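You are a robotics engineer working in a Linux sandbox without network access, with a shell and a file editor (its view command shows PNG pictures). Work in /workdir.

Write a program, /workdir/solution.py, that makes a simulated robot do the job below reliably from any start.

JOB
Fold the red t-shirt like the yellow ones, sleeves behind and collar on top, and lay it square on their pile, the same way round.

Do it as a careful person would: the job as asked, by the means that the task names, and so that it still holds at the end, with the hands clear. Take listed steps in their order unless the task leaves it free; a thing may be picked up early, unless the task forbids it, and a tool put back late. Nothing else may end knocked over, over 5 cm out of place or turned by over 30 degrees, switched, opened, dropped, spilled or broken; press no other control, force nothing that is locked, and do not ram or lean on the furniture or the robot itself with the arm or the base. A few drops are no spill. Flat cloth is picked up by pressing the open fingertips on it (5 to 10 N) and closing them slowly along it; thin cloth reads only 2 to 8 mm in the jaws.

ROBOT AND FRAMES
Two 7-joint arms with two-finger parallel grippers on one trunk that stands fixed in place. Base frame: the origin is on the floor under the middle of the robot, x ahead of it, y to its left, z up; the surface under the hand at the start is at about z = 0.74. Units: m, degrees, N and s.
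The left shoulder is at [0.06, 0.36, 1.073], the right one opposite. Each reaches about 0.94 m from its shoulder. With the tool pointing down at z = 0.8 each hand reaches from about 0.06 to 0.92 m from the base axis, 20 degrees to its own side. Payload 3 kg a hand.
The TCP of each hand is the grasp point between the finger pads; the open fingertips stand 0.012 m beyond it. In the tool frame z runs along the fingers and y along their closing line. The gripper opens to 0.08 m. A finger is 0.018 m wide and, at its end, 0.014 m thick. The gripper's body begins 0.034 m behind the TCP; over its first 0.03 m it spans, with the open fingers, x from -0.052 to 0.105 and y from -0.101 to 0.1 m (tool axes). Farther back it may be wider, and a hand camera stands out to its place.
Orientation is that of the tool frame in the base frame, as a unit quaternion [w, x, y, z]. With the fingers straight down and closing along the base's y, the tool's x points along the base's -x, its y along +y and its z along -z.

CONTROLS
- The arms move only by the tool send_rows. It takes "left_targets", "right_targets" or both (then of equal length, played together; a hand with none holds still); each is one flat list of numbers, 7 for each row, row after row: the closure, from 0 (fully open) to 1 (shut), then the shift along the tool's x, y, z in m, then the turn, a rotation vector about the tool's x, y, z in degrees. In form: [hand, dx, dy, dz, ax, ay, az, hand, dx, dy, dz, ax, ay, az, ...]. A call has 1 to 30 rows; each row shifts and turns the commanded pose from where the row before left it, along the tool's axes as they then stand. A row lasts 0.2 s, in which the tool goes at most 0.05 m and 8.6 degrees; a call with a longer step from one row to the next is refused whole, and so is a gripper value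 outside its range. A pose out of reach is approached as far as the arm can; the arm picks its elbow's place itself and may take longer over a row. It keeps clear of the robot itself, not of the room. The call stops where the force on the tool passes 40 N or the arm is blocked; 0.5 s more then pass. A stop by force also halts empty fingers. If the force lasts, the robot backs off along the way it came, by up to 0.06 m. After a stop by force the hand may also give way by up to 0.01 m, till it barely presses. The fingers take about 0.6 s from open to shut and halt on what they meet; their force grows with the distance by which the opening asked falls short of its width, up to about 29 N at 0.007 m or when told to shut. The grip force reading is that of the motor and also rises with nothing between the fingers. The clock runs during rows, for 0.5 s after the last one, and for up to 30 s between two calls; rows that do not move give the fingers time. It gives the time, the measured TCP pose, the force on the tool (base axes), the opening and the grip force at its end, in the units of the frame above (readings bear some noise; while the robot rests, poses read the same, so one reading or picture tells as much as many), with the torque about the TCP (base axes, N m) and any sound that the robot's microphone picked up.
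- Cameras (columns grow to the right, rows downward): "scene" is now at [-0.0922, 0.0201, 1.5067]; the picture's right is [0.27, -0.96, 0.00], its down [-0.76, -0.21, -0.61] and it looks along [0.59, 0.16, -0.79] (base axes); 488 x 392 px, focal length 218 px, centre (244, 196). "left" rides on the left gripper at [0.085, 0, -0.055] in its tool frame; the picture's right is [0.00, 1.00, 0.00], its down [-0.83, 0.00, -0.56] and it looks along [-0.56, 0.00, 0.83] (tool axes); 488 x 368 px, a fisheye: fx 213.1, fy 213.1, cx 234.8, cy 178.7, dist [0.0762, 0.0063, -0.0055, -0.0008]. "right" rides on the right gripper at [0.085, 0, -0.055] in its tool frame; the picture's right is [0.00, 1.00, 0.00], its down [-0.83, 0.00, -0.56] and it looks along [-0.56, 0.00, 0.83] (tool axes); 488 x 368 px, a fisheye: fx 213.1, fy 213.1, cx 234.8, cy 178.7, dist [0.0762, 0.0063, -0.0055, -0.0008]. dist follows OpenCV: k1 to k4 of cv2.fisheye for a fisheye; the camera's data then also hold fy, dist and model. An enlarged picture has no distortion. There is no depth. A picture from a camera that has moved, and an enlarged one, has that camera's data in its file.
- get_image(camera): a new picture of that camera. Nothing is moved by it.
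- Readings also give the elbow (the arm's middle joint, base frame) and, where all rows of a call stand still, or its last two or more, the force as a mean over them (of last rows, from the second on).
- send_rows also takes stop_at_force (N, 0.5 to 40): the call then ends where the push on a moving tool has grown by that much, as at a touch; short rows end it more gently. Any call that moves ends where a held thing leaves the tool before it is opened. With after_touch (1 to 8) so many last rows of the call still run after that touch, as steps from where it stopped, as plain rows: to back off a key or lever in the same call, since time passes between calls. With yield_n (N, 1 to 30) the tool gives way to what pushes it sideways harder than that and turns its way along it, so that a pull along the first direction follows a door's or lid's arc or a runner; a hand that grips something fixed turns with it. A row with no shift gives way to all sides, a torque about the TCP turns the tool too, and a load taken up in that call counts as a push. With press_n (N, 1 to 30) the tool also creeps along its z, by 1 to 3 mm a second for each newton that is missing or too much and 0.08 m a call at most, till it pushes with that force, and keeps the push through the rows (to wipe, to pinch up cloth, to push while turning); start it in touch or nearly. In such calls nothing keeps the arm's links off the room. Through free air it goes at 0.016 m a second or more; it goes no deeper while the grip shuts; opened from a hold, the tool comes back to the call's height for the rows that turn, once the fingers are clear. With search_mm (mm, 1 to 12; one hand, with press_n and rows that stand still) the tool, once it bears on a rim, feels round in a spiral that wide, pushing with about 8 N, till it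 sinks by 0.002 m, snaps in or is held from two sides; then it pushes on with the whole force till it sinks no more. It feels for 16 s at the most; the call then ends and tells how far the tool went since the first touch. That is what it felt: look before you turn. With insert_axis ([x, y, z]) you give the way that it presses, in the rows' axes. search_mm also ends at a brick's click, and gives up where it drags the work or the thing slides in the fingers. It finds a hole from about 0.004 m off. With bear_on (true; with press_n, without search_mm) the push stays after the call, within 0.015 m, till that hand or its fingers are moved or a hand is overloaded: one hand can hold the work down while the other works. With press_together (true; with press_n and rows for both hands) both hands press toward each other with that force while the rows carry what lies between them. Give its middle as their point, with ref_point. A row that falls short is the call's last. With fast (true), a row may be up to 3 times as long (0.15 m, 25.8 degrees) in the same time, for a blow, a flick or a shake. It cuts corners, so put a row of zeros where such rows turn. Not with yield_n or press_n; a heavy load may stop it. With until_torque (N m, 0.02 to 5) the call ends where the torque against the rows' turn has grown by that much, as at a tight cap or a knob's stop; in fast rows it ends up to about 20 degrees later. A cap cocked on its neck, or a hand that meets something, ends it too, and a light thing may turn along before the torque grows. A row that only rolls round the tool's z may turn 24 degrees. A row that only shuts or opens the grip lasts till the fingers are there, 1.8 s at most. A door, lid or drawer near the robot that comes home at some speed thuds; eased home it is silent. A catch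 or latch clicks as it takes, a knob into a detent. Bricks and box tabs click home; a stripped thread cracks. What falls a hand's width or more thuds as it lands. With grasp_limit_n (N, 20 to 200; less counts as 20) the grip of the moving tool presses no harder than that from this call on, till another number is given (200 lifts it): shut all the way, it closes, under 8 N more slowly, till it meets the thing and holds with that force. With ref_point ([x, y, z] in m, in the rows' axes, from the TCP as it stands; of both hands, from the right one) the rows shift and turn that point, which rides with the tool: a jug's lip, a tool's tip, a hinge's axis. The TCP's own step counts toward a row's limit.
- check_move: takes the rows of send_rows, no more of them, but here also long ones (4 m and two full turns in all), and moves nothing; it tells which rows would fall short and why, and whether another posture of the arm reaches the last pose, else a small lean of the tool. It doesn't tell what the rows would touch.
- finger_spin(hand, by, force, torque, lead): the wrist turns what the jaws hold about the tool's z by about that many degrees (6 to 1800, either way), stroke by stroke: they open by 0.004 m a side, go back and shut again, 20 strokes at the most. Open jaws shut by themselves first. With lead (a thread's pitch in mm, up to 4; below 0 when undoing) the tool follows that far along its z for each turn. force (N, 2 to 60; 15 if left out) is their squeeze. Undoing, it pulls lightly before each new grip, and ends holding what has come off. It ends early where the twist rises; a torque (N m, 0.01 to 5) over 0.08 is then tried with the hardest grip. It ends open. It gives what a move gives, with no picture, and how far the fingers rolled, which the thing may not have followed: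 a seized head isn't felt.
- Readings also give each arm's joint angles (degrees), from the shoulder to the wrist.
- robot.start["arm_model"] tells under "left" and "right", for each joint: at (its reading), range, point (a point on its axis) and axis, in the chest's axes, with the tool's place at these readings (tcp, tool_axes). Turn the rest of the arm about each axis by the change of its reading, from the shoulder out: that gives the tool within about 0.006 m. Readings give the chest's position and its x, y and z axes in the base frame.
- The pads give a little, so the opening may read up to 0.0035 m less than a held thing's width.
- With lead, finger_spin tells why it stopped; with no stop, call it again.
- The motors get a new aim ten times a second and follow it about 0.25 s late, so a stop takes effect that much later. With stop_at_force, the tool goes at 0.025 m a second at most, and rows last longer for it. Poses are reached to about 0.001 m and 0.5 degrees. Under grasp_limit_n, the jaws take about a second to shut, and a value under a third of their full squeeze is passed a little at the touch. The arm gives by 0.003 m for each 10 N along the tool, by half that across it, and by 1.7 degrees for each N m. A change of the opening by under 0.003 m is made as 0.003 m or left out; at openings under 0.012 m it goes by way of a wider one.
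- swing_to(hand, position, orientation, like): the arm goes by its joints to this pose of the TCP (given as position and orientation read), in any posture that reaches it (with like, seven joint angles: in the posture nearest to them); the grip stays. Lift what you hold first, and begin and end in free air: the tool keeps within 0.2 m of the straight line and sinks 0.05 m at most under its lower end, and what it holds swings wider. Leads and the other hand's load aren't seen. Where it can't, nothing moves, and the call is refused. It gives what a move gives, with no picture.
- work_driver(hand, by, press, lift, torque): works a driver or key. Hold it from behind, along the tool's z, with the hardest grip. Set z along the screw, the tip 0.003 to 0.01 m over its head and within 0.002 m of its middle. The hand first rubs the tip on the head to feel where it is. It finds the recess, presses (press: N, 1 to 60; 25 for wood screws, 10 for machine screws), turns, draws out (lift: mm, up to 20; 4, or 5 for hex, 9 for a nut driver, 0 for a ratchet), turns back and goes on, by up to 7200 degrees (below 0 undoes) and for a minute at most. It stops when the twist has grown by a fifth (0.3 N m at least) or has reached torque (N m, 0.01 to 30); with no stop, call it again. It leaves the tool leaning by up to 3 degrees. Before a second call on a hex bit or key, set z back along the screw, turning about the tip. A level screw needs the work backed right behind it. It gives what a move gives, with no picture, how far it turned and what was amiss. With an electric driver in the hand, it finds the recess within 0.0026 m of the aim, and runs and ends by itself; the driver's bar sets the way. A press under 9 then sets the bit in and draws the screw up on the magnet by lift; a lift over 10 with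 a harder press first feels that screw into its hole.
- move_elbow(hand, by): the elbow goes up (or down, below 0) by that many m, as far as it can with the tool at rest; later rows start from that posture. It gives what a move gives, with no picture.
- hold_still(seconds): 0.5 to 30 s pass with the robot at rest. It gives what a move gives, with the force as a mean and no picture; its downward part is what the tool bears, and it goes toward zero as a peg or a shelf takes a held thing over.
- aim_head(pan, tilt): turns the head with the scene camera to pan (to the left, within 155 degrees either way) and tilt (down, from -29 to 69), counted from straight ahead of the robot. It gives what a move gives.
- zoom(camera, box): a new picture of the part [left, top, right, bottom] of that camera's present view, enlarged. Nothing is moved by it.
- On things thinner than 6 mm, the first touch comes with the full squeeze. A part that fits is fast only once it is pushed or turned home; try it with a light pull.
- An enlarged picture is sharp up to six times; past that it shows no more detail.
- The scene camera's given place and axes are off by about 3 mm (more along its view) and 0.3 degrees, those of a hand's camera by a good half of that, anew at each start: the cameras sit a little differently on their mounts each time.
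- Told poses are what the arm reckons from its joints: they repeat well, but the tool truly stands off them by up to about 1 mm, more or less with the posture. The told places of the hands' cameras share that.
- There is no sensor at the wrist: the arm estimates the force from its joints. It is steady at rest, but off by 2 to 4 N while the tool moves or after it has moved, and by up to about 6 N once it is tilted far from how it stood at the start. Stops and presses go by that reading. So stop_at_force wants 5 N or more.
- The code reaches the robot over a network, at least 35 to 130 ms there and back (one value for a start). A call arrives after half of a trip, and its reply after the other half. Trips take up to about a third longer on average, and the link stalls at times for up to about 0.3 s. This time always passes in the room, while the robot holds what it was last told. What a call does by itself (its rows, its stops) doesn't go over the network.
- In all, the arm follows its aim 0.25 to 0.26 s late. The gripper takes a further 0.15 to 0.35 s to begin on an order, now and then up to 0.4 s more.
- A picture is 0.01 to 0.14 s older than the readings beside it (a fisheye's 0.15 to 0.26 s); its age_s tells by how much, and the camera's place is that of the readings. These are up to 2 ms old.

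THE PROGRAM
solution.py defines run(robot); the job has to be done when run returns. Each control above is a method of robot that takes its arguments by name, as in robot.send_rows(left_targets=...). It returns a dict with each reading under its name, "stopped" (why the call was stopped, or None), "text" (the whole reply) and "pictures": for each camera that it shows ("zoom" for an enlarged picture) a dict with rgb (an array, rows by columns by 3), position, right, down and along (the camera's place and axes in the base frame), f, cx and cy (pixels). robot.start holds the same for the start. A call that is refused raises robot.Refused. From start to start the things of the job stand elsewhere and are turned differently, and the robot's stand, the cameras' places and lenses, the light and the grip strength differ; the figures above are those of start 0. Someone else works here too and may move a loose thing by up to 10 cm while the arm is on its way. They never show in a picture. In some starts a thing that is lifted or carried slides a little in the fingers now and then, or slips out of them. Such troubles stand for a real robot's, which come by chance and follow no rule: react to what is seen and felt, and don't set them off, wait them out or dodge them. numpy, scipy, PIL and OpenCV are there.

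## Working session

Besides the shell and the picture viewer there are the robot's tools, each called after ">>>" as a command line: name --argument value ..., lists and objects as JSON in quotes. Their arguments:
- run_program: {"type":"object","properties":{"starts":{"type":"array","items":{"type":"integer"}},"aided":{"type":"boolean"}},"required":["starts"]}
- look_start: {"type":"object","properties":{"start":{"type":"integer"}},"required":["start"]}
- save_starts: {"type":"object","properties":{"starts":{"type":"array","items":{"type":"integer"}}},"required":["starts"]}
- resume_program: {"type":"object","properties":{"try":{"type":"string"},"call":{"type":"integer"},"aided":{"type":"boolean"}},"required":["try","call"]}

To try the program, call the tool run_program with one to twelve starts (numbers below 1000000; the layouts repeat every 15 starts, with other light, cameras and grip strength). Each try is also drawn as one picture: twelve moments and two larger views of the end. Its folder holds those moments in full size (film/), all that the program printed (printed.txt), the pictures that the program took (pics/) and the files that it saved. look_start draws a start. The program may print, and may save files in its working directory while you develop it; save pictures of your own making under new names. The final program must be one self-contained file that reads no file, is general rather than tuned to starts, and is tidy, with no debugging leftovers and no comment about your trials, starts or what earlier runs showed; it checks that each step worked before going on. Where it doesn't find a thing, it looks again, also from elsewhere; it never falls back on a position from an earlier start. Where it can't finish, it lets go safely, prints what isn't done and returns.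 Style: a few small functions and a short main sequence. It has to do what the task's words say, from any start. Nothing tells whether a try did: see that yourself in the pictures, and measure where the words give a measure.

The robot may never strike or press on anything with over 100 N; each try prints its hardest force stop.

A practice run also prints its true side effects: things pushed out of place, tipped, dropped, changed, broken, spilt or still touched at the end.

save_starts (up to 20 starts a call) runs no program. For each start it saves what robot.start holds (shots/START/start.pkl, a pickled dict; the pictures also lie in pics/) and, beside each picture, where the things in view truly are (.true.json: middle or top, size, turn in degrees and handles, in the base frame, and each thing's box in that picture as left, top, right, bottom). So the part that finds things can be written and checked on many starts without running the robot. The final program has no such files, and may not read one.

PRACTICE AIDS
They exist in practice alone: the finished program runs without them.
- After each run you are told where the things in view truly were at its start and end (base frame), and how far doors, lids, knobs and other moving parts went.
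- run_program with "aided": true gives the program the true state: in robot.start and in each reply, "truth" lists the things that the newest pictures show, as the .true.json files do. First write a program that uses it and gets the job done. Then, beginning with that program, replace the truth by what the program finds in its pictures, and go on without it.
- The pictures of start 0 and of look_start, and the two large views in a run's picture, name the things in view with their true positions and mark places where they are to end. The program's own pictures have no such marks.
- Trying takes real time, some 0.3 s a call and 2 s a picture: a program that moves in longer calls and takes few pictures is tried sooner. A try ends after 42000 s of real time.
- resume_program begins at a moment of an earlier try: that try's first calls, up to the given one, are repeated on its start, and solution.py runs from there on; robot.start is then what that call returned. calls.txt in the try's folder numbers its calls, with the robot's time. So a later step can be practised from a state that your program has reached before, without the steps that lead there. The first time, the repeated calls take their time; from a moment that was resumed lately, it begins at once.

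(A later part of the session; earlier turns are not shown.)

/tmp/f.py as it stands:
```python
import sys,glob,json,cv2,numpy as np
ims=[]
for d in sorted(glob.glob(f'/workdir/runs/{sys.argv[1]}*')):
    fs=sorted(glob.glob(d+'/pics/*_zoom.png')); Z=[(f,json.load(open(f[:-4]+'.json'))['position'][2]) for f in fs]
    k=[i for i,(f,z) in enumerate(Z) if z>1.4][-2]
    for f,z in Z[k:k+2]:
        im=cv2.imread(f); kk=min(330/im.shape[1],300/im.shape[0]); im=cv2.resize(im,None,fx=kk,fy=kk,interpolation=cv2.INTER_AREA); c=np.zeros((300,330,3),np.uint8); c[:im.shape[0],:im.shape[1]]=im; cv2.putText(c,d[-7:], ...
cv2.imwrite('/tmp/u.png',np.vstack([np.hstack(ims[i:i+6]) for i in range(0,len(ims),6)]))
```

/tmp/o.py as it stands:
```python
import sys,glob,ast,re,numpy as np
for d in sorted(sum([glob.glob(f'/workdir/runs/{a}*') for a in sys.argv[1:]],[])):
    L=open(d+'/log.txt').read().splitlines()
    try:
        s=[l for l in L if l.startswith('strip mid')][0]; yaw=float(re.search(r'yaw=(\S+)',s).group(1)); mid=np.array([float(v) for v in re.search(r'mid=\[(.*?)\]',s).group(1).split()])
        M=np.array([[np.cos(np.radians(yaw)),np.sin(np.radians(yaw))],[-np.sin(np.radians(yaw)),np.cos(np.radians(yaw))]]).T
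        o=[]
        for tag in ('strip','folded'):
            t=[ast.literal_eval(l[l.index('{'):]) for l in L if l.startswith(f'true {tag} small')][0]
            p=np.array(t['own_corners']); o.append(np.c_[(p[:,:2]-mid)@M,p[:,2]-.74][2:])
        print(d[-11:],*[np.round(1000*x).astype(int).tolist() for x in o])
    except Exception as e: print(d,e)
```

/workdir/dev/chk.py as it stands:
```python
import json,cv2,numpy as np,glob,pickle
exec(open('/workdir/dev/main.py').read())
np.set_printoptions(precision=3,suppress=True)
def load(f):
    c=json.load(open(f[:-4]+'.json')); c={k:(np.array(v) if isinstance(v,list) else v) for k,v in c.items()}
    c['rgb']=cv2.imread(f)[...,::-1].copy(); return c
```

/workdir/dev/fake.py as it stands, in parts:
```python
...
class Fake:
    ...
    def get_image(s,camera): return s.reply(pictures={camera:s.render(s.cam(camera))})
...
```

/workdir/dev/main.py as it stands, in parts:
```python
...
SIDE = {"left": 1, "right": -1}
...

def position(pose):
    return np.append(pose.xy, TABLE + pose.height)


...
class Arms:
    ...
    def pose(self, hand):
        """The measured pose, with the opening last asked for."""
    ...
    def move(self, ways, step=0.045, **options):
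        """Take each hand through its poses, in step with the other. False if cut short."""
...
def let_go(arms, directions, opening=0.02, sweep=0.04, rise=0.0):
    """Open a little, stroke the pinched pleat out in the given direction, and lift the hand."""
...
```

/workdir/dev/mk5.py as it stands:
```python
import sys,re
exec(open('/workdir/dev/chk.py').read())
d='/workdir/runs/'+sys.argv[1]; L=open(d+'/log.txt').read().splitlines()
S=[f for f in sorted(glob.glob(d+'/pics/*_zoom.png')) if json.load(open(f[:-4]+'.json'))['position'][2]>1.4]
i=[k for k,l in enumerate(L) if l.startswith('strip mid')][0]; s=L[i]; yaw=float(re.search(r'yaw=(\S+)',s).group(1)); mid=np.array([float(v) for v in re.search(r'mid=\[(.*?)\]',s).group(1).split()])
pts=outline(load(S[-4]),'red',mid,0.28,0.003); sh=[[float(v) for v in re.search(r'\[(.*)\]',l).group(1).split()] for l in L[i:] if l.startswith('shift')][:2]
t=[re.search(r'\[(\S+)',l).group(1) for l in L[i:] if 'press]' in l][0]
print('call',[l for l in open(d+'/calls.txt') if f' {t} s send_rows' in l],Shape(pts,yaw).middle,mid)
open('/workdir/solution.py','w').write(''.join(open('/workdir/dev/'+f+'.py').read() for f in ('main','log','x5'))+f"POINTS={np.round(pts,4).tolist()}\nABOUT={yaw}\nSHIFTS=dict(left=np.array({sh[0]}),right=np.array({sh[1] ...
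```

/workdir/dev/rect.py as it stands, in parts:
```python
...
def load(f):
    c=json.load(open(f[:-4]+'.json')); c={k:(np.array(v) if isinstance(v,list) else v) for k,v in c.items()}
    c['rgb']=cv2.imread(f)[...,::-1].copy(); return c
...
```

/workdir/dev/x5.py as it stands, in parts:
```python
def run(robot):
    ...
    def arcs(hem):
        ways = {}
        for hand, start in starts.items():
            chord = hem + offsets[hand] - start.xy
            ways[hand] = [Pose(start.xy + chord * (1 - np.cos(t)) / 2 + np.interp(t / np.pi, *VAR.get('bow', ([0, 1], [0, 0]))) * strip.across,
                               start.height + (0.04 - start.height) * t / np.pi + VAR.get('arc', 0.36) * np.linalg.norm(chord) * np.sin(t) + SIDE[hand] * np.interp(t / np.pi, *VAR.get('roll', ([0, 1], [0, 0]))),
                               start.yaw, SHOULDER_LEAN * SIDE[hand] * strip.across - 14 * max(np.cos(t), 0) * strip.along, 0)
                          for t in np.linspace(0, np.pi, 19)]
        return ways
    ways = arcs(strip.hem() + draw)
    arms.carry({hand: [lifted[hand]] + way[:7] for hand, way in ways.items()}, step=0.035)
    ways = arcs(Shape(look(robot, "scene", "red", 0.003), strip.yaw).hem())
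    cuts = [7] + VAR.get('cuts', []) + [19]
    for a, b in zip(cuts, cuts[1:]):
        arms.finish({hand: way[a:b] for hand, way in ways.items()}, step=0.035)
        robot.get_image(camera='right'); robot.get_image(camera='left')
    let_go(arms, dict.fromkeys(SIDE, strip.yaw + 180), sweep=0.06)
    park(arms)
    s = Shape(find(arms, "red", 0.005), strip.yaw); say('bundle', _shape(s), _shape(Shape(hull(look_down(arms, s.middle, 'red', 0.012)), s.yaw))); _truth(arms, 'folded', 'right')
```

>>> run_program --starts '[66,72,75,93,97,101,102,108,111,112,114,118]' --aided true

```text
start 66: the program ran to its end; ended at 139 s after 87 calls; force stops 0; side effects: none; picture: runs/028_start66/film.png
truly, at the start (base frame, m): small red t-shirt middle [0.565, 0.046, 0.742], its own corners (two of the hem, then the upper outer ends) [[0.357, -0.149, 0.742], [0.314, 0.181, 0.742], [0.647, 0.311, 0.743], [0.711, -0.19, 0.743]], the middle of its top edge [0.766, 0.072, 0.742], 100% lying open; folded yellow t-shirt middle [0.402, -0.435, 0.771], turned -78.0 degrees; folded yellow t-shirt middle [0.413, -0.422, 0.75], turned -80.0 degrees
truly, at the end (base frame, m): small red t-shirt middle [0.391, -0.441, 0.794], its own corners (two of the hem, then the upper outer ends) [[0.468, -0.394, 0.791], [0.475, -0.453, 0.79], [0.41, -0.385, 0.798], [0.41, -0.417, 0.787]], the middle of its top edge [0.503, -0.412, 0.783], 29% lying open; folded yellow t-shirt middle [0.402, -0.435, 0.771], turned -78.0 degrees; folded yellow t-shirt middle [0.413, -0.422, 0.75], turned -80.0 degrees

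start 72: the program ran to its end; ended at 155 s after 93 calls; force stops 0; side effects: none; picture: runs/028_start72/film.png
truly, at the start (base frame, m): small red t-shirt middle [0.599, 0.054, 0.742], its own corners (two of the hem, then the upper outer ends) [[0.374, -0.12, 0.742], [0.362, 0.213, 0.742], [0.705, 0.311, 0.743], [0.722, -0.194, 0.743]], the middle of its top edge [0.802, 0.062, 0.742], 100% lying open; folded yellow t-shirt middle [0.431, -0.437, 0.771], turned -79.0 degrees; folded yellow t-shirt middle [0.442, -0.425, 0.75], turned -81.0 degrees
truly, at the end (base frame, m): small red t-shirt middle [0.427, -0.444, 0.795], its own corners (two of the hem, then the upper outer ends) [[0.519, -0.401, 0.798], [0.517, -0.446, 0.795], [0.468, -0.399, 0.794], [0.4, -0.439, 0.787]], the middle of its top edge [0.538, -0.426, 0.787], 26% lying open; folded yellow t-shirt middle [0.431, -0.437, 0.771], turned -79.0 degrees; folded yellow t-shirt middle [0.442, -0.425, 0.75], turned -81.0 degrees

start 75: the program ran to its end; ended at 146 s after 87 calls; force stops 0; side effects: none; picture: runs/028_start75/film.png
truly, at the start (base frame, m): small red t-shirt middle [0.537, 0.089, 0.742], its own corners (two of the hem, then the upper outer ends) [[0.328, -0.105, 0.742], [0.287, 0.225, 0.742], [0.62, 0.354, 0.743], [0.682, -0.147, 0.743]], the middle of its top edge [0.738, 0.114, 0.742], 100% lying open; folded yellow t-shirt middle [0.556, -0.37, 0.771], turned -105.0 degrees; folded yellow t-shirt middle [0.566, -0.37, 0.75], turned -107.0 degrees
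truly, at the end (base frame, m): small red t-shirt middle [0.549, -0.368, 0.793], its own corners (two of the hem, then the upper outer ends) [[0.636, -0.38, 0.791], [0.622, -0.427, 0.79], [0.594, -0.341, 0.796], [0.59, -0.403, 0.786]], the middle of its top edge [0.655, -0.398, 0.783], 28% lying open; folded yellow t-shirt middle [0.556, -0.37, 0.771], turned -105.0 degrees; folded yellow t-shirt middle [0.566, -0.37, 0.75], turned -107.0 degrees
truly, parts that move: small spray bottle trigger turns from 0 (shut) to 20 (open) degrees: -0 at the start, -0 to -0 on the way, -0 at the end

start 93: the program ran to its end; ended at 141 s after 87 calls; force stops 0; side effects: none; picture: runs/028_start93/film.png
truly, at the start (base frame, m): small red t-shirt middle [0.502, 0.029, 0.742], its own corners (two of the hem, then the upper outer ends) [[0.297, -0.17, 0.742], [0.249, 0.16, 0.742], [0.579, 0.296, 0.743], [0.653, -0.204, 0.743]], the middle of its top edge [0.703, 0.059, 0.742], 100% lying open; folded yellow t-shirt middle [0.522, -0.341, 0.771], turned -80.0 degrees; folded yellow t-shirt middle [0.532, -0.329, 0.75], turned -82.0 degrees
truly, at the end (base frame, m): small red t-shirt middle [0.512, -0.343, 0.794], its own corners (two of the hem, then the upper outer ends) [[0.6, -0.306, 0.793], [0.593, -0.359, 0.794], [0.537, -0.283, 0.803], [0.496, -0.314, 0.786]], the middle of its top edge [0.627, -0.329, 0.783], 27% lying open; folded yellow t-shirt middle [0.522, -0.341, 0.771], turned -80.0 degrees; folded yellow t-shirt middle [0.532, -0.329, 0.75], turned -82.0 degrees
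truly, parts that move: small spray bottle trigger turns from 0 (shut) to 20 (open) degrees: -0 at the start, -0 to -0 on the way, -0 at the end

start 97: the program ran to its end; ended at 148 s after 87 calls; force stops 0; side effects: none; picture: runs/028_start97/film.png
truly, at the start (base frame, m): small red t-shirt middle [0.547, -0.022, 0.742], its own corners (two of the hem, then the upper outer ends) [[0.4, -0.267, 0.742], [0.268, 0.038, 0.742], [0.552, 0.255, 0.743], [0.752, -0.208, 0.743]], the middle of its top edge [0.733, 0.058, 0.742], 100% lying open; folded yellow t-shirt middle [0.44, -0.491, 0.771], turned -66.0 degrees; folded yellow t-shirt middle [0.447, -0.485, 0.75], turned -68.0 degrees
truly, at the end (base frame, m): small red t-shirt middle [0.429, -0.497, 0.793], its own corners (two of the hem, then the upper outer ends) [[0.504, -0.434, 0.789], [0.537, -0.492, 0.792], [0.42, -0.439, 0.797], [0.48, -0.497, 0.786]], the middle of its top edge [0.528, -0.454, 0.789], 28% lying open; folded yellow t-shirt middle [0.44, -0.491, 0.771], turned -66.0 degrees; folded yellow t-shirt middle [0.447, -0.485, 0.75], turned -68.0 degrees

start 101: the program ran to its end; ended at 147 s after 87 calls; force stops 0; side effects: none; picture: runs/028_start101/film.png
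truly, at the start (base frame, m): small red t-shirt middle [0.506, 0.029, 0.742], its own corners (two of the hem, then the upper outer ends) [[0.253, -0.102, 0.742], [0.301, 0.228, 0.742], [0.657, 0.262, 0.743], [0.583, -0.237, 0.743]], the middle of its top edge [0.707, -0.001, 0.742], 100% lying open; folded yellow t-shirt middle [0.439, -0.442, 0.771], turned -121.0 degrees; folded yellow t-shirt middle [0.447, -0.44, 0.75], turned -124.0 degrees
truly, at the end (base frame, m): small red t-shirt middle [0.434, -0.441, 0.794], its own corners (two of the hem, then the upper outer ends) [[0.542, -0.445, 0.795], [0.496, -0.51, 0.791], [0.484, -0.425, 0.798], [0.47, -0.469, 0.786]], the middle of its top edge [0.524, -0.504, 0.783], 27% lying open; folded yellow t-shirt middle [0.439, -0.442, 0.771], turned -121.0 degrees; folded yellow t-shirt middle [0.447, -0.44, 0.75], turned -124.0 degrees
truly, parts that move: small spray bottle trigger turns from 0 (shut) to 20 (open) degrees: -0 at the start, -0 to -0 on the way, -0 at the end

start 102: the program ran to its end; ended at 159 s after 93 calls; force stops 0; side effects: none; picture: runs/028_start102/film.png
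truly, at the start (base frame, m): small red t-shirt middle [0.599, 0.054, 0.742], its own corners (two of the hem, then the upper outer ends) [[0.374, -0.12, 0.742], [0.362, 0.212, 0.742], [0.705, 0.31, 0.743], [0.722, -0.194, 0.743]], the middle of its top edge [0.802, 0.061, 0.742], 100% lying open; folded yellow t-shirt middle [0.431, -0.438, 0.771], turned -79.0 degrees; folded yellow t-shirt middle [0.442, -0.425, 0.75], turned -81.0 degrees
truly, at the end (base frame, m): small red t-shirt middle [0.42, -0.441, 0.794], its own corners (two of the hem, then the upper outer ends) [[0.503, -0.407, 0.791], [0.504, -0.461, 0.789], [0.45, -0.39, 0.797], [0.448, -0.479, 0.791]], the middle of its top edge [0.53, -0.411, 0.783], 26% lying open; folded yellow t-shirt middle [0.431, -0.438, 0.771], turned -79.0 degrees; folded yellow t-shirt middle [0.442, -0.425, 0.75], turned -81.0 degrees

start 108: the program ran to its end; ended at 138 s after 87 calls; force stops 0; side effects: none; picture: runs/028_start108/film.png
truly, at the start (base frame, m): small red t-shirt middle [0.502, 0.029, 0.742], its own corners (two of the hem, then the upper outer ends) [[0.297, -0.17, 0.742], [0.249, 0.16, 0.742], [0.579, 0.296, 0.743], [0.653, -0.204, 0.743]], the middle of its top edge [0.703, 0.059, 0.742], 100% lying open; folded yellow t-shirt middle [0.522, -0.341, 0.771], turned -80.0 degrees; folded yellow t-shirt middle [0.532, -0.329, 0.75], turned -82.0 degrees
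truly, at the end (base frame, m): small red t-shirt middle [0.513, -0.342, 0.794], its own corners (two of the hem, then the upper outer ends) [[0.591, -0.305, 0.796], [0.591, -0.357, 0.794], [0.538, -0.276, 0.799], [0.522, -0.324, 0.787]], the middle of its top edge [0.629, -0.323, 0.783], 27% lying open; folded yellow t-shirt middle [0.522, -0.341, 0.771], turned -80.0 degrees; folded yellow t-shirt middle [0.532, -0.329, 0.75], turned -82.0 degrees
truly, parts that move: small spray bottle trigger turns from 0 (shut) to 20 (open) degrees: -0 at the start, -0 to -0 on the way, -0 at the end

start 111: the program ran to its end; ended at 150 s after 92 calls; force stops 0; side effects: none; picture: runs/028_start111/film.png
truly, at the start (base frame, m): small red t-shirt middle [0.565, 0.046, 0.742], its own corners (two of the hem, then the upper outer ends) [[0.357, -0.149, 0.742], [0.314, 0.182, 0.742], [0.647, 0.311, 0.743], [0.711, -0.19, 0.743]], the middle of its top edge [0.766, 0.072, 0.742], 100% lying open; folded yellow t-shirt middle [0.403, -0.434, 0.771], turned -78.0 degrees; folded yellow t-shirt middle [0.413, -0.422, 0.75], turned -80.0 degrees
truly, at the end (base frame, m): small red t-shirt middle [0.392, -0.442, 0.794], its own corners (two of the hem, then the upper outer ends) [[0.476, -0.393, 0.791], [0.467, -0.452, 0.788], [0.425, -0.406, 0.8], [0.438, -0.412, 0.79]], the middle of its top edge [0.504, -0.418, 0.783], 28% lying open; folded yellow t-shirt middle [0.403, -0.434, 0.771], turned -78.0 degrees; folded yellow t-shirt middle [0.413, -0.422, 0.75], turned -80.0 degrees; small spray bottle trigger middle [0.915, -0.631, 0.92], turned to -0.0 degrees (shut 0.0, open 20.0)
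truly, parts that move: small spray bottle trigger turns from 0 (shut) to 20 (open) degrees: -0 at the start, -0 to -0 on the way, -0 at the end

start 112: the program ran to its end; ended at 135 s after 87 calls; force stops 0; side effects: none; picture: runs/028_start112/film.png
truly, at the start (base frame, m): small red t-shirt middle [0.547, -0.022, 0.742], its own corners (two of the hem, then the upper outer ends) [[0.4, -0.267, 0.742], [0.268, 0.038, 0.742], [0.552, 0.255, 0.743], [0.752, -0.209, 0.743]], the middle of its top edge [0.733, 0.058, 0.742], 100% lying open; folded yellow t-shirt middle [0.439, -0.491, 0.771], turned -66.0 degrees; folded yellow t-shirt middle [0.447, -0.485, 0.75], turned -68.0 degrees
truly, at the end (base frame, m): small red t-shirt middle [0.432, -0.501, 0.793], its own corners (two of the hem, then the upper outer ends) [[0.505, -0.44, 0.791], [0.501, -0.495, 0.789], [0.445, -0.434, 0.797], [0.48, -0.522, 0.793]], the middle of its top edge [0.541, -0.455, 0.783], 29% lying open; folded yellow t-shirt middle [0.439, -0.491, 0.771], turned -66.0 degrees; folded yellow t-shirt middle [0.447, -0.485, 0.75], turned -68.0 degrees

start 114: the program ran to its end; ended at 145 s after 86 calls; force stops 0; side effects: none; picture: runs/028_start114/film.png
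truly, at the start (base frame, m): small red t-shirt middle [0.536, -0.095, 0.742], its own corners (two of the hem, then the upper outer ends) [[0.307, -0.265, 0.742], [0.302, 0.068, 0.742], [0.647, 0.159, 0.743], [0.655, -0.345, 0.743]], the middle of its top edge [0.739, -0.092, 0.742], 100% lying open; folded yellow t-shirt middle [0.455, -0.49, 0.771], turned -66.0 degrees; folded yellow t-shirt middle [0.462, -0.483, 0.75], turned -68.0 degrees
truly, at the end (base frame, m): small red t-shirt middle [0.443, -0.493, 0.794], its own corners (two of the hem, then the upper outer ends) [[0.516, -0.439, 0.792], [0.529, -0.478, 0.788], [0.448, -0.43, 0.799], [0.483, -0.48, 0.786]], the middle of its top edge [0.543, -0.441, 0.783], 28% lying open; folded yellow t-shirt middle [0.455, -0.49, 0.771], turned -66.0 degrees; folded yellow t-shirt middle [0.462, -0.483, 0.75], turned -68.0 degrees

start 118: the program ran to its end; ended at 144 s after 86 calls; force stops 0; side effects: none; picture: runs/028_start118/film.png
truly, at the start (base frame, m): small red t-shirt middle [0.479, -0.087, 0.742], its own corners (two of the hem, then the upper outer ends) [[0.24, -0.242, 0.742], [0.256, 0.09, 0.742], [0.606, 0.159, 0.743], [0.581, -0.345, 0.743]], the middle of its top edge [0.682, -0.097, 0.742], 100% lying open; folded yellow t-shirt middle [0.462, -0.485, 0.771], turned -78.0 degrees; folded yellow t-shirt middle [0.473, -0.473, 0.75], turned -80.0 degrees
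truly, at the end (base frame, m): small red t-shirt middle [0.455, -0.493, 0.794], its own corners (two of the hem, then the upper outer ends) [[0.539, -0.46, 0.789], [0.531, -0.505, 0.791], [0.49, -0.446, 0.796], [0.494, -0.515, 0.791]], the middle of its top edge [0.57, -0.472, 0.783], 28% lying open; folded yellow t-shirt middle [0.462, -0.486, 0.771], turned -78.0 degrees; folded yellow t-shirt middle [0.473, -0.473, 0.75], turned -80.0 degrees
```

```bash
cd /workdir; cat runs/028*/printed.txt; python3 /tmp/o.py 028 | awk '{print $1,$(NF-2),$(NF-1),$NF}' > /tmp/w.txt; python3 dev/ends.py 028 | cut -c12- | paste /tmp/w.txt - ; python3 /tmp/f.py 028; grep -v "^true\|^  \[" runs/028_start111/log.txt | cut -c1-150
```

```text
28_start101 [-54, 4, 5]]	 edges fold/collar/right/left [ 4  2 -3  5] size [227. 197.] yaw -0.1
28_start102 [-150, 35, 10]]	 edges fold/collar/right/left [ 0  1  3 -3] size [230. 184.] yaw -1.3
28_start108 [-21, -1, 7]]	 edges fold/collar/right/left [1 3 1 3] size [231. 191.] yaw 0.7
28_start111 [-102, -22, 14]]	 edges fold/collar/right/left [ -7  -3 -10  -1] size [233. 198.] yaw -0.2
28_start112 [-86, 35, 15]]	 edges fold/collar/right/left [-4  4 -9 -1] size [237. 197.] yaw -1.9
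28_start114 [-79, 13, 5]]	 edges fold/collar/right/left [-3 -1  0 13] size [231. 202.] yaw 3.7
28_start118 [-43, 23, 9]]	 edges fold/collar/right/left [ 0  3 -8 -1] size [232. 196.] yaw -1.4
028_start66 [-104, -23, 5]]	 edges fold/collar/right/left [  2   3 -11   1] size [230. 202.] yaw 1.5
028_start72 [-66, -3, 6]]	 edges fold/collar/right/left [ 8  2 -6 -1] size [223. 193.] yaw -0.1
028_start75 [-120, 22, 5]]	 edges fold/collar/right/left [2 0 0 3] size [227. 192.] yaw -0.7
028_start93 [15, -30, 5]]	 edges fold/collar/right/left [1 0 0 1] size [228. 189.] yaw -1.1
028_start97 [-88, 25, 11]]	 edges fold/collar/right/left [-5 -5 -7  8] size [229. 205.] yaw 1.6
layout 6 [([0.403, -0.434, 0.771], 12.0), ([0.413, -0.422, 0.75], 10.0)]
pile mid=[ 0.3996 -0.4333] yaw=12.7 L=0.223 W=0.185 notch 0.011 height 0.0404
shift [0.006 0.007]
shift [0.    0.006]
pinch (0.006, 0.033, 0.003, 7) {'left': (3.6, 30, [6.0, 5.0]), 'right': (4.0, 28, [0.0, 0.0])} 
flap 1 ['left', 'right']
shift [0.    0.004]
shift [0.001 0.003]
pinch (0.006, 0.033, 0.003, 7) {'right': (3.6, 30, [7.0, -4.0]), 'left': (4.0, 30, [0.0, 0.0])} 
flap -1 ['right', 'left']
strip mid=[0.5447 0.0377] yaw=8.0 L=0.441 W=0.193 widths [0.1776 0.1837 0.1851 0.181  0.185 ] neck off 0.013
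shift [0.008 0.005]
shift [0.01  0.009]
pinch (0.006, 0.044, 0.005, 9) {'left': (6.0, 18, [4.0, 6.0]), 'right': (0.0, 8, [6.0, -4.0])} 
shift [0.003 0.007]
pinch (0.009, 0.051, 0.005, 9) {'right': (3.6, 30, [6.0, -4.0])} 
fold_over None
bundle mid=[0.4836 0.0275] yaw=191.5 L=0.240 W=0.193 from above mid=[0.4847 0.0343] yaw=192.5 L=0.233 W=0.195
slid [0.4836 0.0275] to [ 0.6099 -0.1986] -182.8 made (array([ 0.6108, -0.196 ]), np.float64(-182.50828764591714))
seen mid=[ 0.6154 -0.2061] yaw=21.6 L=0.231 W=0.192 about 9 square False
shift [0.004 0.002]
pinch (-0.006, 0.05, 0.008, 9) {'right': (6.2, 18, [13.0, -6.0])} 
towed (array([ 0.3964, -0.4468]), np.float64(-6.367154455218497)) from mid=[ 0.6154 -0.2061] yaw=21.6 L=0.231 W=0.192 to mid=[ 0.3998 -0.4347] yaw=12.
on pile mid=[ 0.3998 -0.4403] yaw=11.8 L=0.234 W=0.199
seen mid=[ 0.3998 -0.4403] yaw=11.8 L=0.234 W=0.199 about 15 square True
```

View /tmp/s.png

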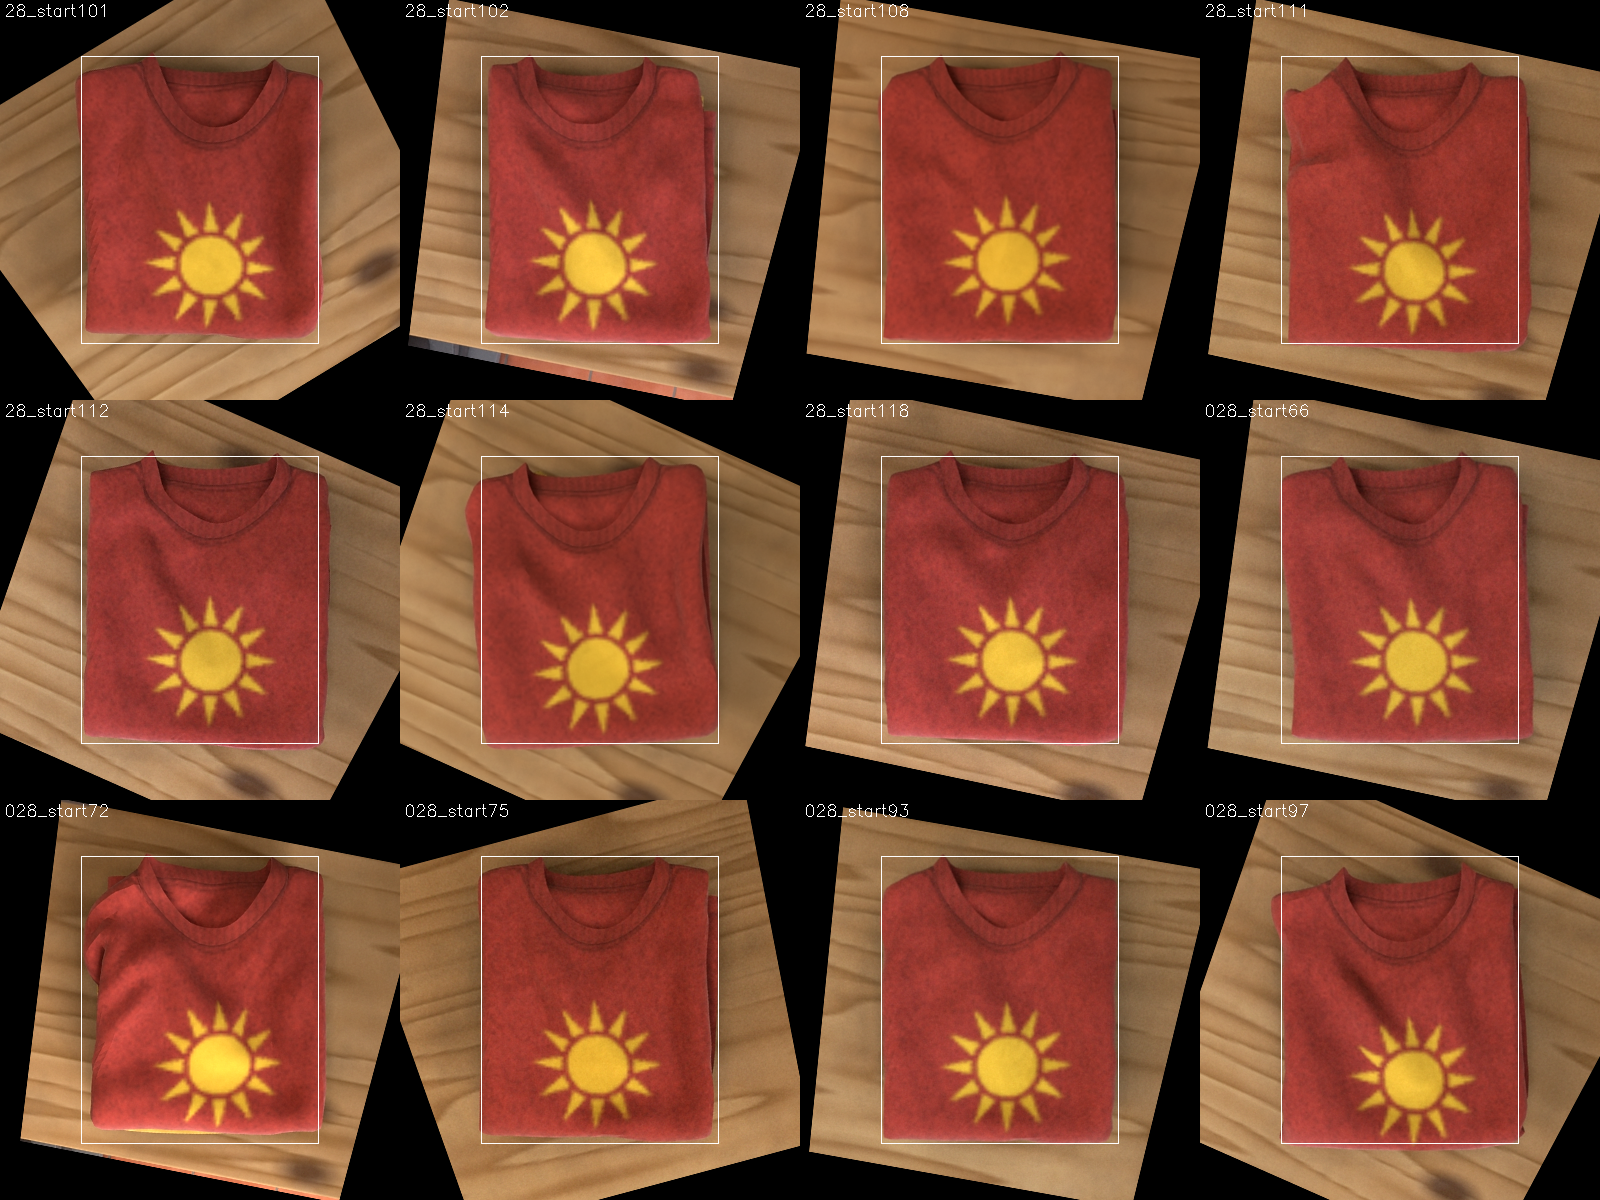

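View /tmp/u.png

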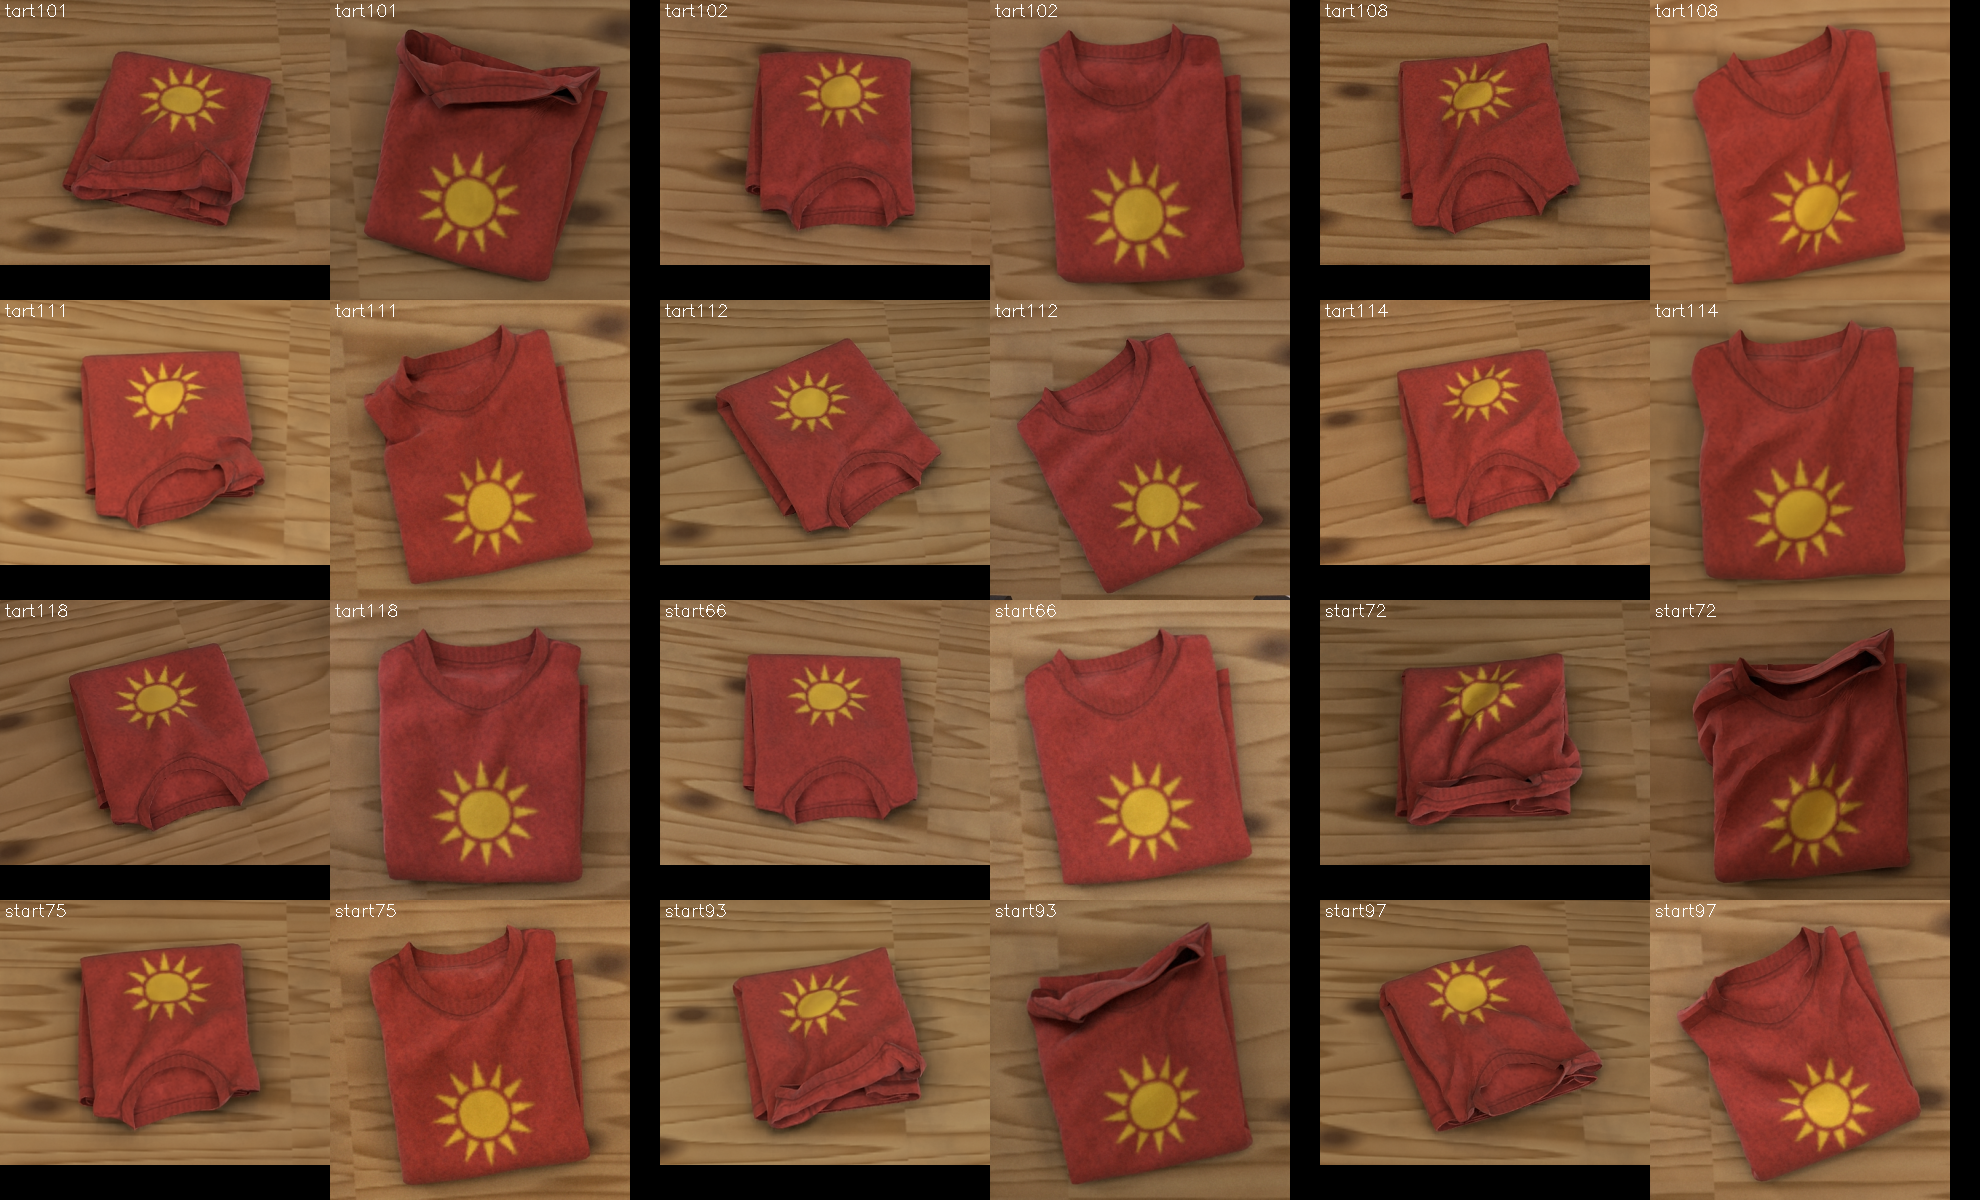

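```bash
cd /workdir; for s in 72 93 101 102 66; do echo $s; grep -A5 "^pinch (0.006, 0.044" runs/028_start$s/log.txt | cut -c1-215; done; python3 - <<'E'
s=open('dev/x5.py').read()
s=s.replace("VAR.get('arc', 0.36) * np.linalg.norm(chord) * np.sin(t)","np.linalg.norm(chord) * min(VAR.get('arc', 0.36) * np.sin(t), VAR.get('cap', 0.27))")
s=s.replace("(0.04 - start.height)","(VAR.get('end', 0.04) - start.height)")
s=s.replace("""    let_go(arms, dict.fromkeys(SIDE, strip.yaw + 180), sweep=0.06)
""","""    here = {hand: arms.pose(hand) for hand in SIDE}
    for part in VAR.get('release', [[(0.02, 0, 0)] * 2 + [(0.02, d, 0) for d in (0.015, 0.03, 0.045, 0.06)] + [(0.02, 0.06, 0.035)]]):
        arms.move({hand: [p._replace(opening=o, xy=p.xy - d * strip.along, height=p.height + h) for o, d, h in part] for hand, p in here.items()})
        robot.get_image(camera='right'); robot.get_image(camera='left')
""")
open('dev/x5.py','w').write(s)
E
python3 dev/mk5.py 028_start72 'dict(release=[[(.02,0,0)]*2,[(.02,.015,0),(.02,.03,0)],[(.02,.045,0),(.02,.06,0)],[(.02,.06,.035)]])'
```

```text
72
pinch (0.006, 0.044, 0.005, 9) {'left': (5.5, 24, [5.0, 5.0]), 'right': (2.6, 13, [5.0, -5.0])} 
  [91.5 1354s n=10 ] L [0.691 0.121 0.861] w=5.2 g=23 Fz=-1.0 q=[5, 35, 15, 104, -12, 33, -60] | R [ 0.692 -0.015  0.858] w=2.3 g=13 Fz=0.3 q=[10, 43, 21, 92, -19, 39, -52] 
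  [95.0 1483s n=12 ] L [0.428 0.12  0.78 ] w=5.2 g=24 Fz=-0.8 q=[11, 21, 17, 148, -12, 9, -48] | R [ 0.438 -0.015  0.781] w=2.3 g=12 Fz=0.5 q=[16, 28, 22, 134, -21, 17, -36] 
  [101.8 1718s n=7 ] L [0.369 0.117 0.814] w=20.3 g=0 Fz=-0.5 q=[6, 10, 28, 158, -5, 9, -48] | R [ 0.379 -0.018  0.816] w=20.3 g=0 Fz=-1.0 q=[14, 18, 28, 144, -17, 16, -35] 
fold_over None
  [105.8 1745s n=16 ] R [ 0.62  -0.32   1.009] w=20.3 g=0 Fz=0.0 q=[-16, 6, 21, 120, -2, 53, 5] 
93
pinch (0.006, 0.044, 0.005, 9) {'left': (5.9, 22, [4.0, 6.0]), 'right': (2.0, 14, [6.0, -4.0])} 
  [81.9 1322s n=11 ] L [0.682 0.122 0.862] w=5.3 g=21 Fz=1.1 q=[9, 33, 12, 107, -10, 32, -54] | R [ 0.7   -0.015  0.858] w=2.0 g=14 Fz=-0.2 q=[12, 44, 19, 90, -16, 40, -61] 
  [85.1 1443s n=12 ] L [0.422 0.085 0.78 ] w=5.3 g=21 Fz=1.3 q=[18, 22, 14, 146, -10, 8, -39] | R [ 0.45  -0.05   0.781] w=2.0 g=14 Fz=0.6 q=[13, 27, 21, 137, -16, 16, -51] 
  [88.0 1543s n=7 ] L [0.363 0.076 0.816] w=20.5 g=0 Fz=-0.9 q=[17, 11, 22, 155, -5, 10, -36] | R [ 0.391 -0.059  0.815] w=20.1 g=0 Fz=0.8 q=[9, 16, 28, 148, -11, 15, -50] 
fold_over None
  [92.0 1558s n=17 ] R [ 0.62  -0.319  1.011] w=20.1 g=0 Fz=0.2 q=[-16, 6, 21, 120, -3, 53, 6] 
101
pinch (0.006, 0.044, 0.005, 9) {'left': (5.8, 23, [6.0, 4.0]), 'right': (2.2, 22, [4.0, -6.0])} 
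  [76.3 1195s n=11 ] L [0.706 0.064 0.86 ] w=5.4 g=22 Fz=1.0 q=[5, 41, 21, 94, -17, 38, -65] | R [ 0.679 -0.073  0.86 ] w=1.9 g=22 Fz=-0.4 q=[13, 35, 12, 103, -11, 33, -49] 
  [79.4 1319s n=12 ] L [0.452 0.106 0.78 ] w=5.4 g=22 Fz=2.2 q=[5, 24, 22, 142, -17, 13, -56] | R [ 0.427 -0.029  0.78 ] w=1.9 g=22 Fz=0.6 q=[24, 25, 14, 139, -13, 12, -31] 
  [86.2 1576s n=7 ] L [0.394 0.117 0.815] w=20.2 g=0 Fz=0.7 q=[-1, 13, 33, 154, -10, 12, -58] | R [ 0.368 -0.02   0.815] w=19.8 g=0 Fz=-1.2 q=[25, 16, 19, 147, -10, 13, -27] 
fold_over None
  [90.2 1614s n=17 ] L [0.62  0.318 1.01 ] w=20.2 g=0 Fz=0.7 q=[-24, 7, 29, 120, -4, 53, 7] 
102
pinch (0.006, 0.044, 0.005, 9) {'left': (6.4, 21, [5.0, 5.0]), 'right': (6.4, 18, [5.0, -5.0])} 
  [94.3 1464s n=10 ] L [0.671 0.127 0.859] w=6.0 g=20 Fz=-1.1 q=[5, 32, 15, 110, -11, 30, -60] | R [ 0.678 -0.008  0.864] w=4.8 g=29 Fz=1.3 q=[10, 41, 22, 94, -20, 39, -50] 
  [97.6 1598s n=12 ] L [0.418 0.112 0.781] w=6.0 g=20 Fz=0.7 q=[13, 20, 17, 149, -11, 8, -47] | R [ 0.412 -0.024  0.78 ] w=4.4 g=29 Fz=0.5 q=[16, 26, 21, 139, -23, 13, -33] 
  [100.1 1690s n=7 ] L [0.358 0.11  0.816] w=20.0 g=0 Fz=-1.4 q=[7, 9, 28, 159, -3, 9, -47] | R [ 0.353 -0.028  0.815] w=19.6 g=0 Fz=0.1 q=[14, 15, 29, 149, -17, 13, -32] 
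fold_over None
  [103.8 1722s n=15 ] L [0.621 0.32  1.011] w=20.0 g=0 Fz=0.4 q=[-17, 6, 21, 119, -3, 54, 6] 
66
pinch (0.006, 0.044, 0.005, 9) {'left': (6.2, 14, [4.0, 6.0]), 'right': (6.4, 10, [6.0, -4.0])} 
  [82.0 1419s n=10 ] L [0.675 0.123 0.862] w=5.7 g=13 Fz=0.0 q=[7, 32, 14, 109, -11, 31, -55] | R [ 0.693 -0.015  0.859] w=5.0 g=20 Fz=-1.5 q=[12, 43, 18, 91, -16, 39, -59] 
  [85.2 1549s n=12 ] L [0.421 0.082 0.78 ] w=5.7 g=14 Fz=0.0 q=[17, 22, 15, 146, -12, 9, -38] | R [ 0.445 -0.054  0.78 ] w=5.0 g=20 Fz=0.2 q=[14, 26, 19, 138, -17, 14, -48] 
  [87.5 1630s n=7 ] L [0.362 0.075 0.816] w=19.7 g=0 Fz=-1.6 q=[16, 11, 23, 155, -7, 10, -36] | R [ 0.387 -0.063  0.813] w=20.2 g=0 Fz=-2.3 q=[10, 15, 27, 149, -12, 13, -47] 
fold_over None
  [91.3 1659s n=16 ] R [ 0.621 -0.319  1.01 ] w=20.2 g=0 Fz=-2.4 q=[-16, 6, 20, 120, -2, 53, 5] 
call ['41 72.0 s send_rows\n'] [0.549 0.057] [0.588 0.056]
```

```bash
cd /workdir; cat > /tmp/p.py <<'E'
import sys,glob,re,json,cv2,numpy as np
for a in sys.argv[1:]:
  o=[]
  for d in sorted(glob.glob(f'/workdir/runs/{a}*')):
    L=open(d+'/log.txt').read().splitlines(); i=[k for k,l in enumerate(L) if l.startswith('pinch (0.006, 0.044')][-1]
    w=re.findall(r"\((\d+\.\d), (\d+),",L[i]); F=re.findall(r'Fz=(\S+)',L[i-1]); z=re.findall(r' (0\.7\d+) *\] w',L[i-1])
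    print(d[-12:],'w',w,'Fz',F,'z',z,L[i-3],L[i-4])
E
python3 /tmp/p.py 023 027 028
```

```text
023_start100 w [('6.2', '17'), ('6.6', '13')] Fz ['8.1', '8.2'] z ['0.756', '0.756'] shift [ 0.005 -0.008] shift [ 0.002 -0.008]
023_start101 w [('6.1', '19'), ('4.8', '33')] Fz ['9.1', '8.3'] z ['0.756', '0.756'] shift [ 0.001 -0.009] shift [ 0.002 -0.008]
023_start102 w [('6.4', '18'), ('6.0', '17')] Fz ['8.5', '8.5'] z ['0.756', '0.756'] shift [-0.006 -0.007] shift [-0.003 -0.007]
023_start105 w [('5.9', '25'), ('5.1', '37')] Fz ['8.8', '8.9'] z ['0.756', '0.756'] shift [0.007 0.002] shift [0.006 0.004]
023_start119 w [('5.2', '42'), ('4.4', '42')] Fz ['8.5', '8.0'] z ['0.756', '0.756'] shift [ 0.005 -0.006] shift [ 0.002 -0.005]
023_start120 w [('6.5', '13'), ('4.3', '24')] Fz ['8.6', '7.0'] z ['0.756', '0.757'] shift [ 0.003 -0.002] shift [ 0.006 -0.002]
023_start134 w [('6.2', '15'), ('5.7', '18')] Fz ['9.0', '9.1'] z ['0.756', '0.756'] shift [0.003 0.003] shift [0.    0.002]
023_start149 w [('6.4', '15'), ('6.2', '17')] Fz ['9.9', '8.4'] z ['0.756', '0.757'] shift [ 0.006 -0.007] shift [ 0.006 -0.004]
/023_start91 w [('6.7', '12'), ('7.5', '12')] Fz ['9.8', '10.3'] z ['0.756', '0.756'] shift [ 0.012 -0.004] shift [ 0.012 -0.008]
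/023_start93 w [('5.9', '20'), ('3.0', '33')] Fz ['8.1', '9.2'] z ['0.756', '0.758'] shift [ 0.006 -0.002] shift [ 0.004 -0.001]
/023_start95 w [('5.9', '20'), ('3.6', '42')] Fz ['9.5', '9.3'] z ['0.756', '0.756'] shift [0.003 0.006] shift [0.002 0.001]
/023_start99 w [('5.9', '16'), ('7.0', '11')] Fz ['7.6', '10.0'] z ['0.756', '0.756'] shift [0.006 0.001] shift [0.001 0.   ]
027_start106 w [('7.2', '12'), ('7.2', '14')] Fz ['7.5', '8.7'] z ['0.756', '0.756'] shift [ 0.003 -0.002] shift [0.001 0.   ]
027_start107 w [('6.9', '11'), ('7.6', '14')] Fz ['9.9', '8.1'] z ['0.756', '0.756'] shift [ 0.    -0.006] shift [-0.001 -0.004]
027_start108 w [('5.9', '16'), ('5.5', '20')] Fz ['9.2', '8.8'] z ['0.757', '0.756'] shift [-0.001  0.003] shift [-0.005 -0.001]
027_start109 w [('5.3', '27'), ('4.2', '39')] Fz ['7.5', '7.1'] z ['0.757', '0.756'] shift [ 0.003 -0.005] shift [ 0.007 -0.004]
027_start110 w [('5.8', '18'), ('3.4', '12')] Fz ['10.1', '8.4'] z ['0.756', '0.756'] shift [ 0.009 -0.003] shift [ 0.005 -0.002]
027_start111 w [('6.0', '21'), ('6.0', '19')] Fz ['8.9', '8.5'] z ['0.756', '0.758'] shift [0.008 0.007] shift [0.006 0.006]
027_start112 w [('5.6', '19'), ('3.5', '12')] Fz ['9.8', '9.7'] z ['0.756', '0.757'] shift [0.011 0.005] shift [0.006 0.002]
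027_start113 w [('6.2', '14'), ('3.7', '9')] Fz ['7.9', '8.0'] z ['0.756', '0.756'] shift [0.007 0.007] shift [0.001 0.005]
027_start114 w [('8.4', '4'), ('2.3', '15')] Fz ['9.7', '9.0'] z ['0.756', '0.756'] shift [ 0.006 -0.002] shift [ 0.006 -0.004]
027_start115 w [('5.6', '26'), ('8.8', '5')] Fz ['7.9', '8.0'] z ['0.756', '0.756'] shift [-0.007 -0.003] shift [-0.007 -0.006]
027_start116 w [('5.8', '18'), ('4.8', '19')] Fz ['7.3', '10.0'] z ['0.756', '0.756'] shift [ 0.002 -0.012] shift [ 0.002 -0.009]
027_start117 w [('6.3', '13'), ('3.0', '21')] Fz ['9.0', '9.0'] z ['0.756', '0.756'] shift [ 0.001 -0.004] shift [ 0.    -0.001]
028_start101 w [('5.8', '23'), ('2.2', '22')] Fz ['8.3', '8.8'] z ['0.756', '0.758'] shift [-0.002 -0.005] shift [ 0.003 -0.008]
028_start102 w [('6.4', '21'), ('6.4', '18')] Fz ['6.8', '10.3'] z ['0.756', '0.756'] shift [-0.006 -0.007] shift [-0.004 -0.005]
028_start108 w [('5.7', '20'), ('2.4', '11')] Fz ['8.5', '9.1'] z ['0.757', '0.756'] shift [-0.002  0.005] shift [-0.006  0.   ]
028_start111 w [('6.0', '18'), ('0.0', '8')] Fz ['8.7', '7.8'] z ['0.756', '0.757'] shift [0.01  0.009] shift [0.008 0.005]
028_start112 w [('5.9', '18'), ('4.6', '27')] Fz ['7.8', '7.9'] z ['0.756', '0.756'] shift [0.014 0.007] shift [0.006 0.003]
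028_start114 w [('8.4', '4'), ('2.5', '14')] Fz ['7.9', '10.0'] z ['0.756', '0.757'] shift [ 0.003 -0.002] shift [ 0.005 -0.003]
028_start118 w [('6.4', '15'), ('6.2', '14')] Fz ['7.3', '8.9'] z ['0.756', '0.756'] shift [-0.003 -0.002] shift [-0.005 -0.004]
/028_start66 w [('6.2', '14'), ('6.4', '10')] Fz ['8.3', '7.7'] z ['0.756', '0.756'] shift [-0.004  0.003] shift [-0.007 -0.005]
/028_start72 w [('5.5', '24'), ('2.6', '13')] Fz ['8.7', '9.1'] z ['0.756', '0.758'] shift [-0.002 -0.005] shift [-0.001 -0.009]
/028_start75 w [('5.0', '36'), ('4.8', '36')] Fz ['8.5', '7.6'] z ['0.756', '0.756'] shift [-0.001 -0.002] shift [-0.001 -0.003]
/028_start93 w [('5.9', '22'), ('2.0', '14')] Fz ['8.0', '8.9'] z ['0.756', '0.758'] shift [ 0.003 -0.001] shift [ 0.003 -0.002]
/028_start97 w [('5.1', '23'), ('2.3', '33')] Fz ['8.7', '9.9'] z ['0.756', '0.757'] shift [0.011 0.004] shift [0.008 0.003]
```

```bash
cd /workdir; cat > /tmp/q.py <<'E'
import sys,glob,json,cv2,numpy as np
rows=[]
for a in sys.argv[1:]:
    d='/workdir/runs/'+a; fs=sorted(glob.glob(d+'/pics/*.png')); J=[json.load(open(f[:-4]+'.json')) for f in fs]
    k=[i for i,(f,j) in enumerate(zip(fs,J)) if 'zoom' in f and j['position'][2]<0.9][0]
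    strip=[f for f,j in zip(fs[:k],J) if 'zoom' in f][-1]; mid=[f for f,j in zip(fs[k:],J[k:]) if 'zoom' in f and j['position'][2]>1.4][0]
    def top(f,a,b):
        im=cv2.imread(f); h,w=im.shape[:2]; return im[int(a*h):int(b*h),w//2-int(.27*h):w//2+int(.3*h)]
    ims=[top(strip,.07,.5),cv2.imread(fs[k-1])[90:300,100:370],cv2.imread(fs[k]),cv2.imread(fs[k+1]),top(mid,.05,.48)]
    r=np.hstack([cv2.resize(np.clip(im*1.4,0,255).astype(np.uint8),(340,260),interpolation=cv2.INTER_AREA) for im in ims]); cv2.putText(r,a,(4,16),0,0.55,(255,255,255),1); rows.append(r)
cv2.imwrite('/tmp/u.png',np.vstack(rows))
E
python3 /tmp/q.py 023_start101 028_start101 028_start93 028_start72 028_start102
```

```text
(no output)
```

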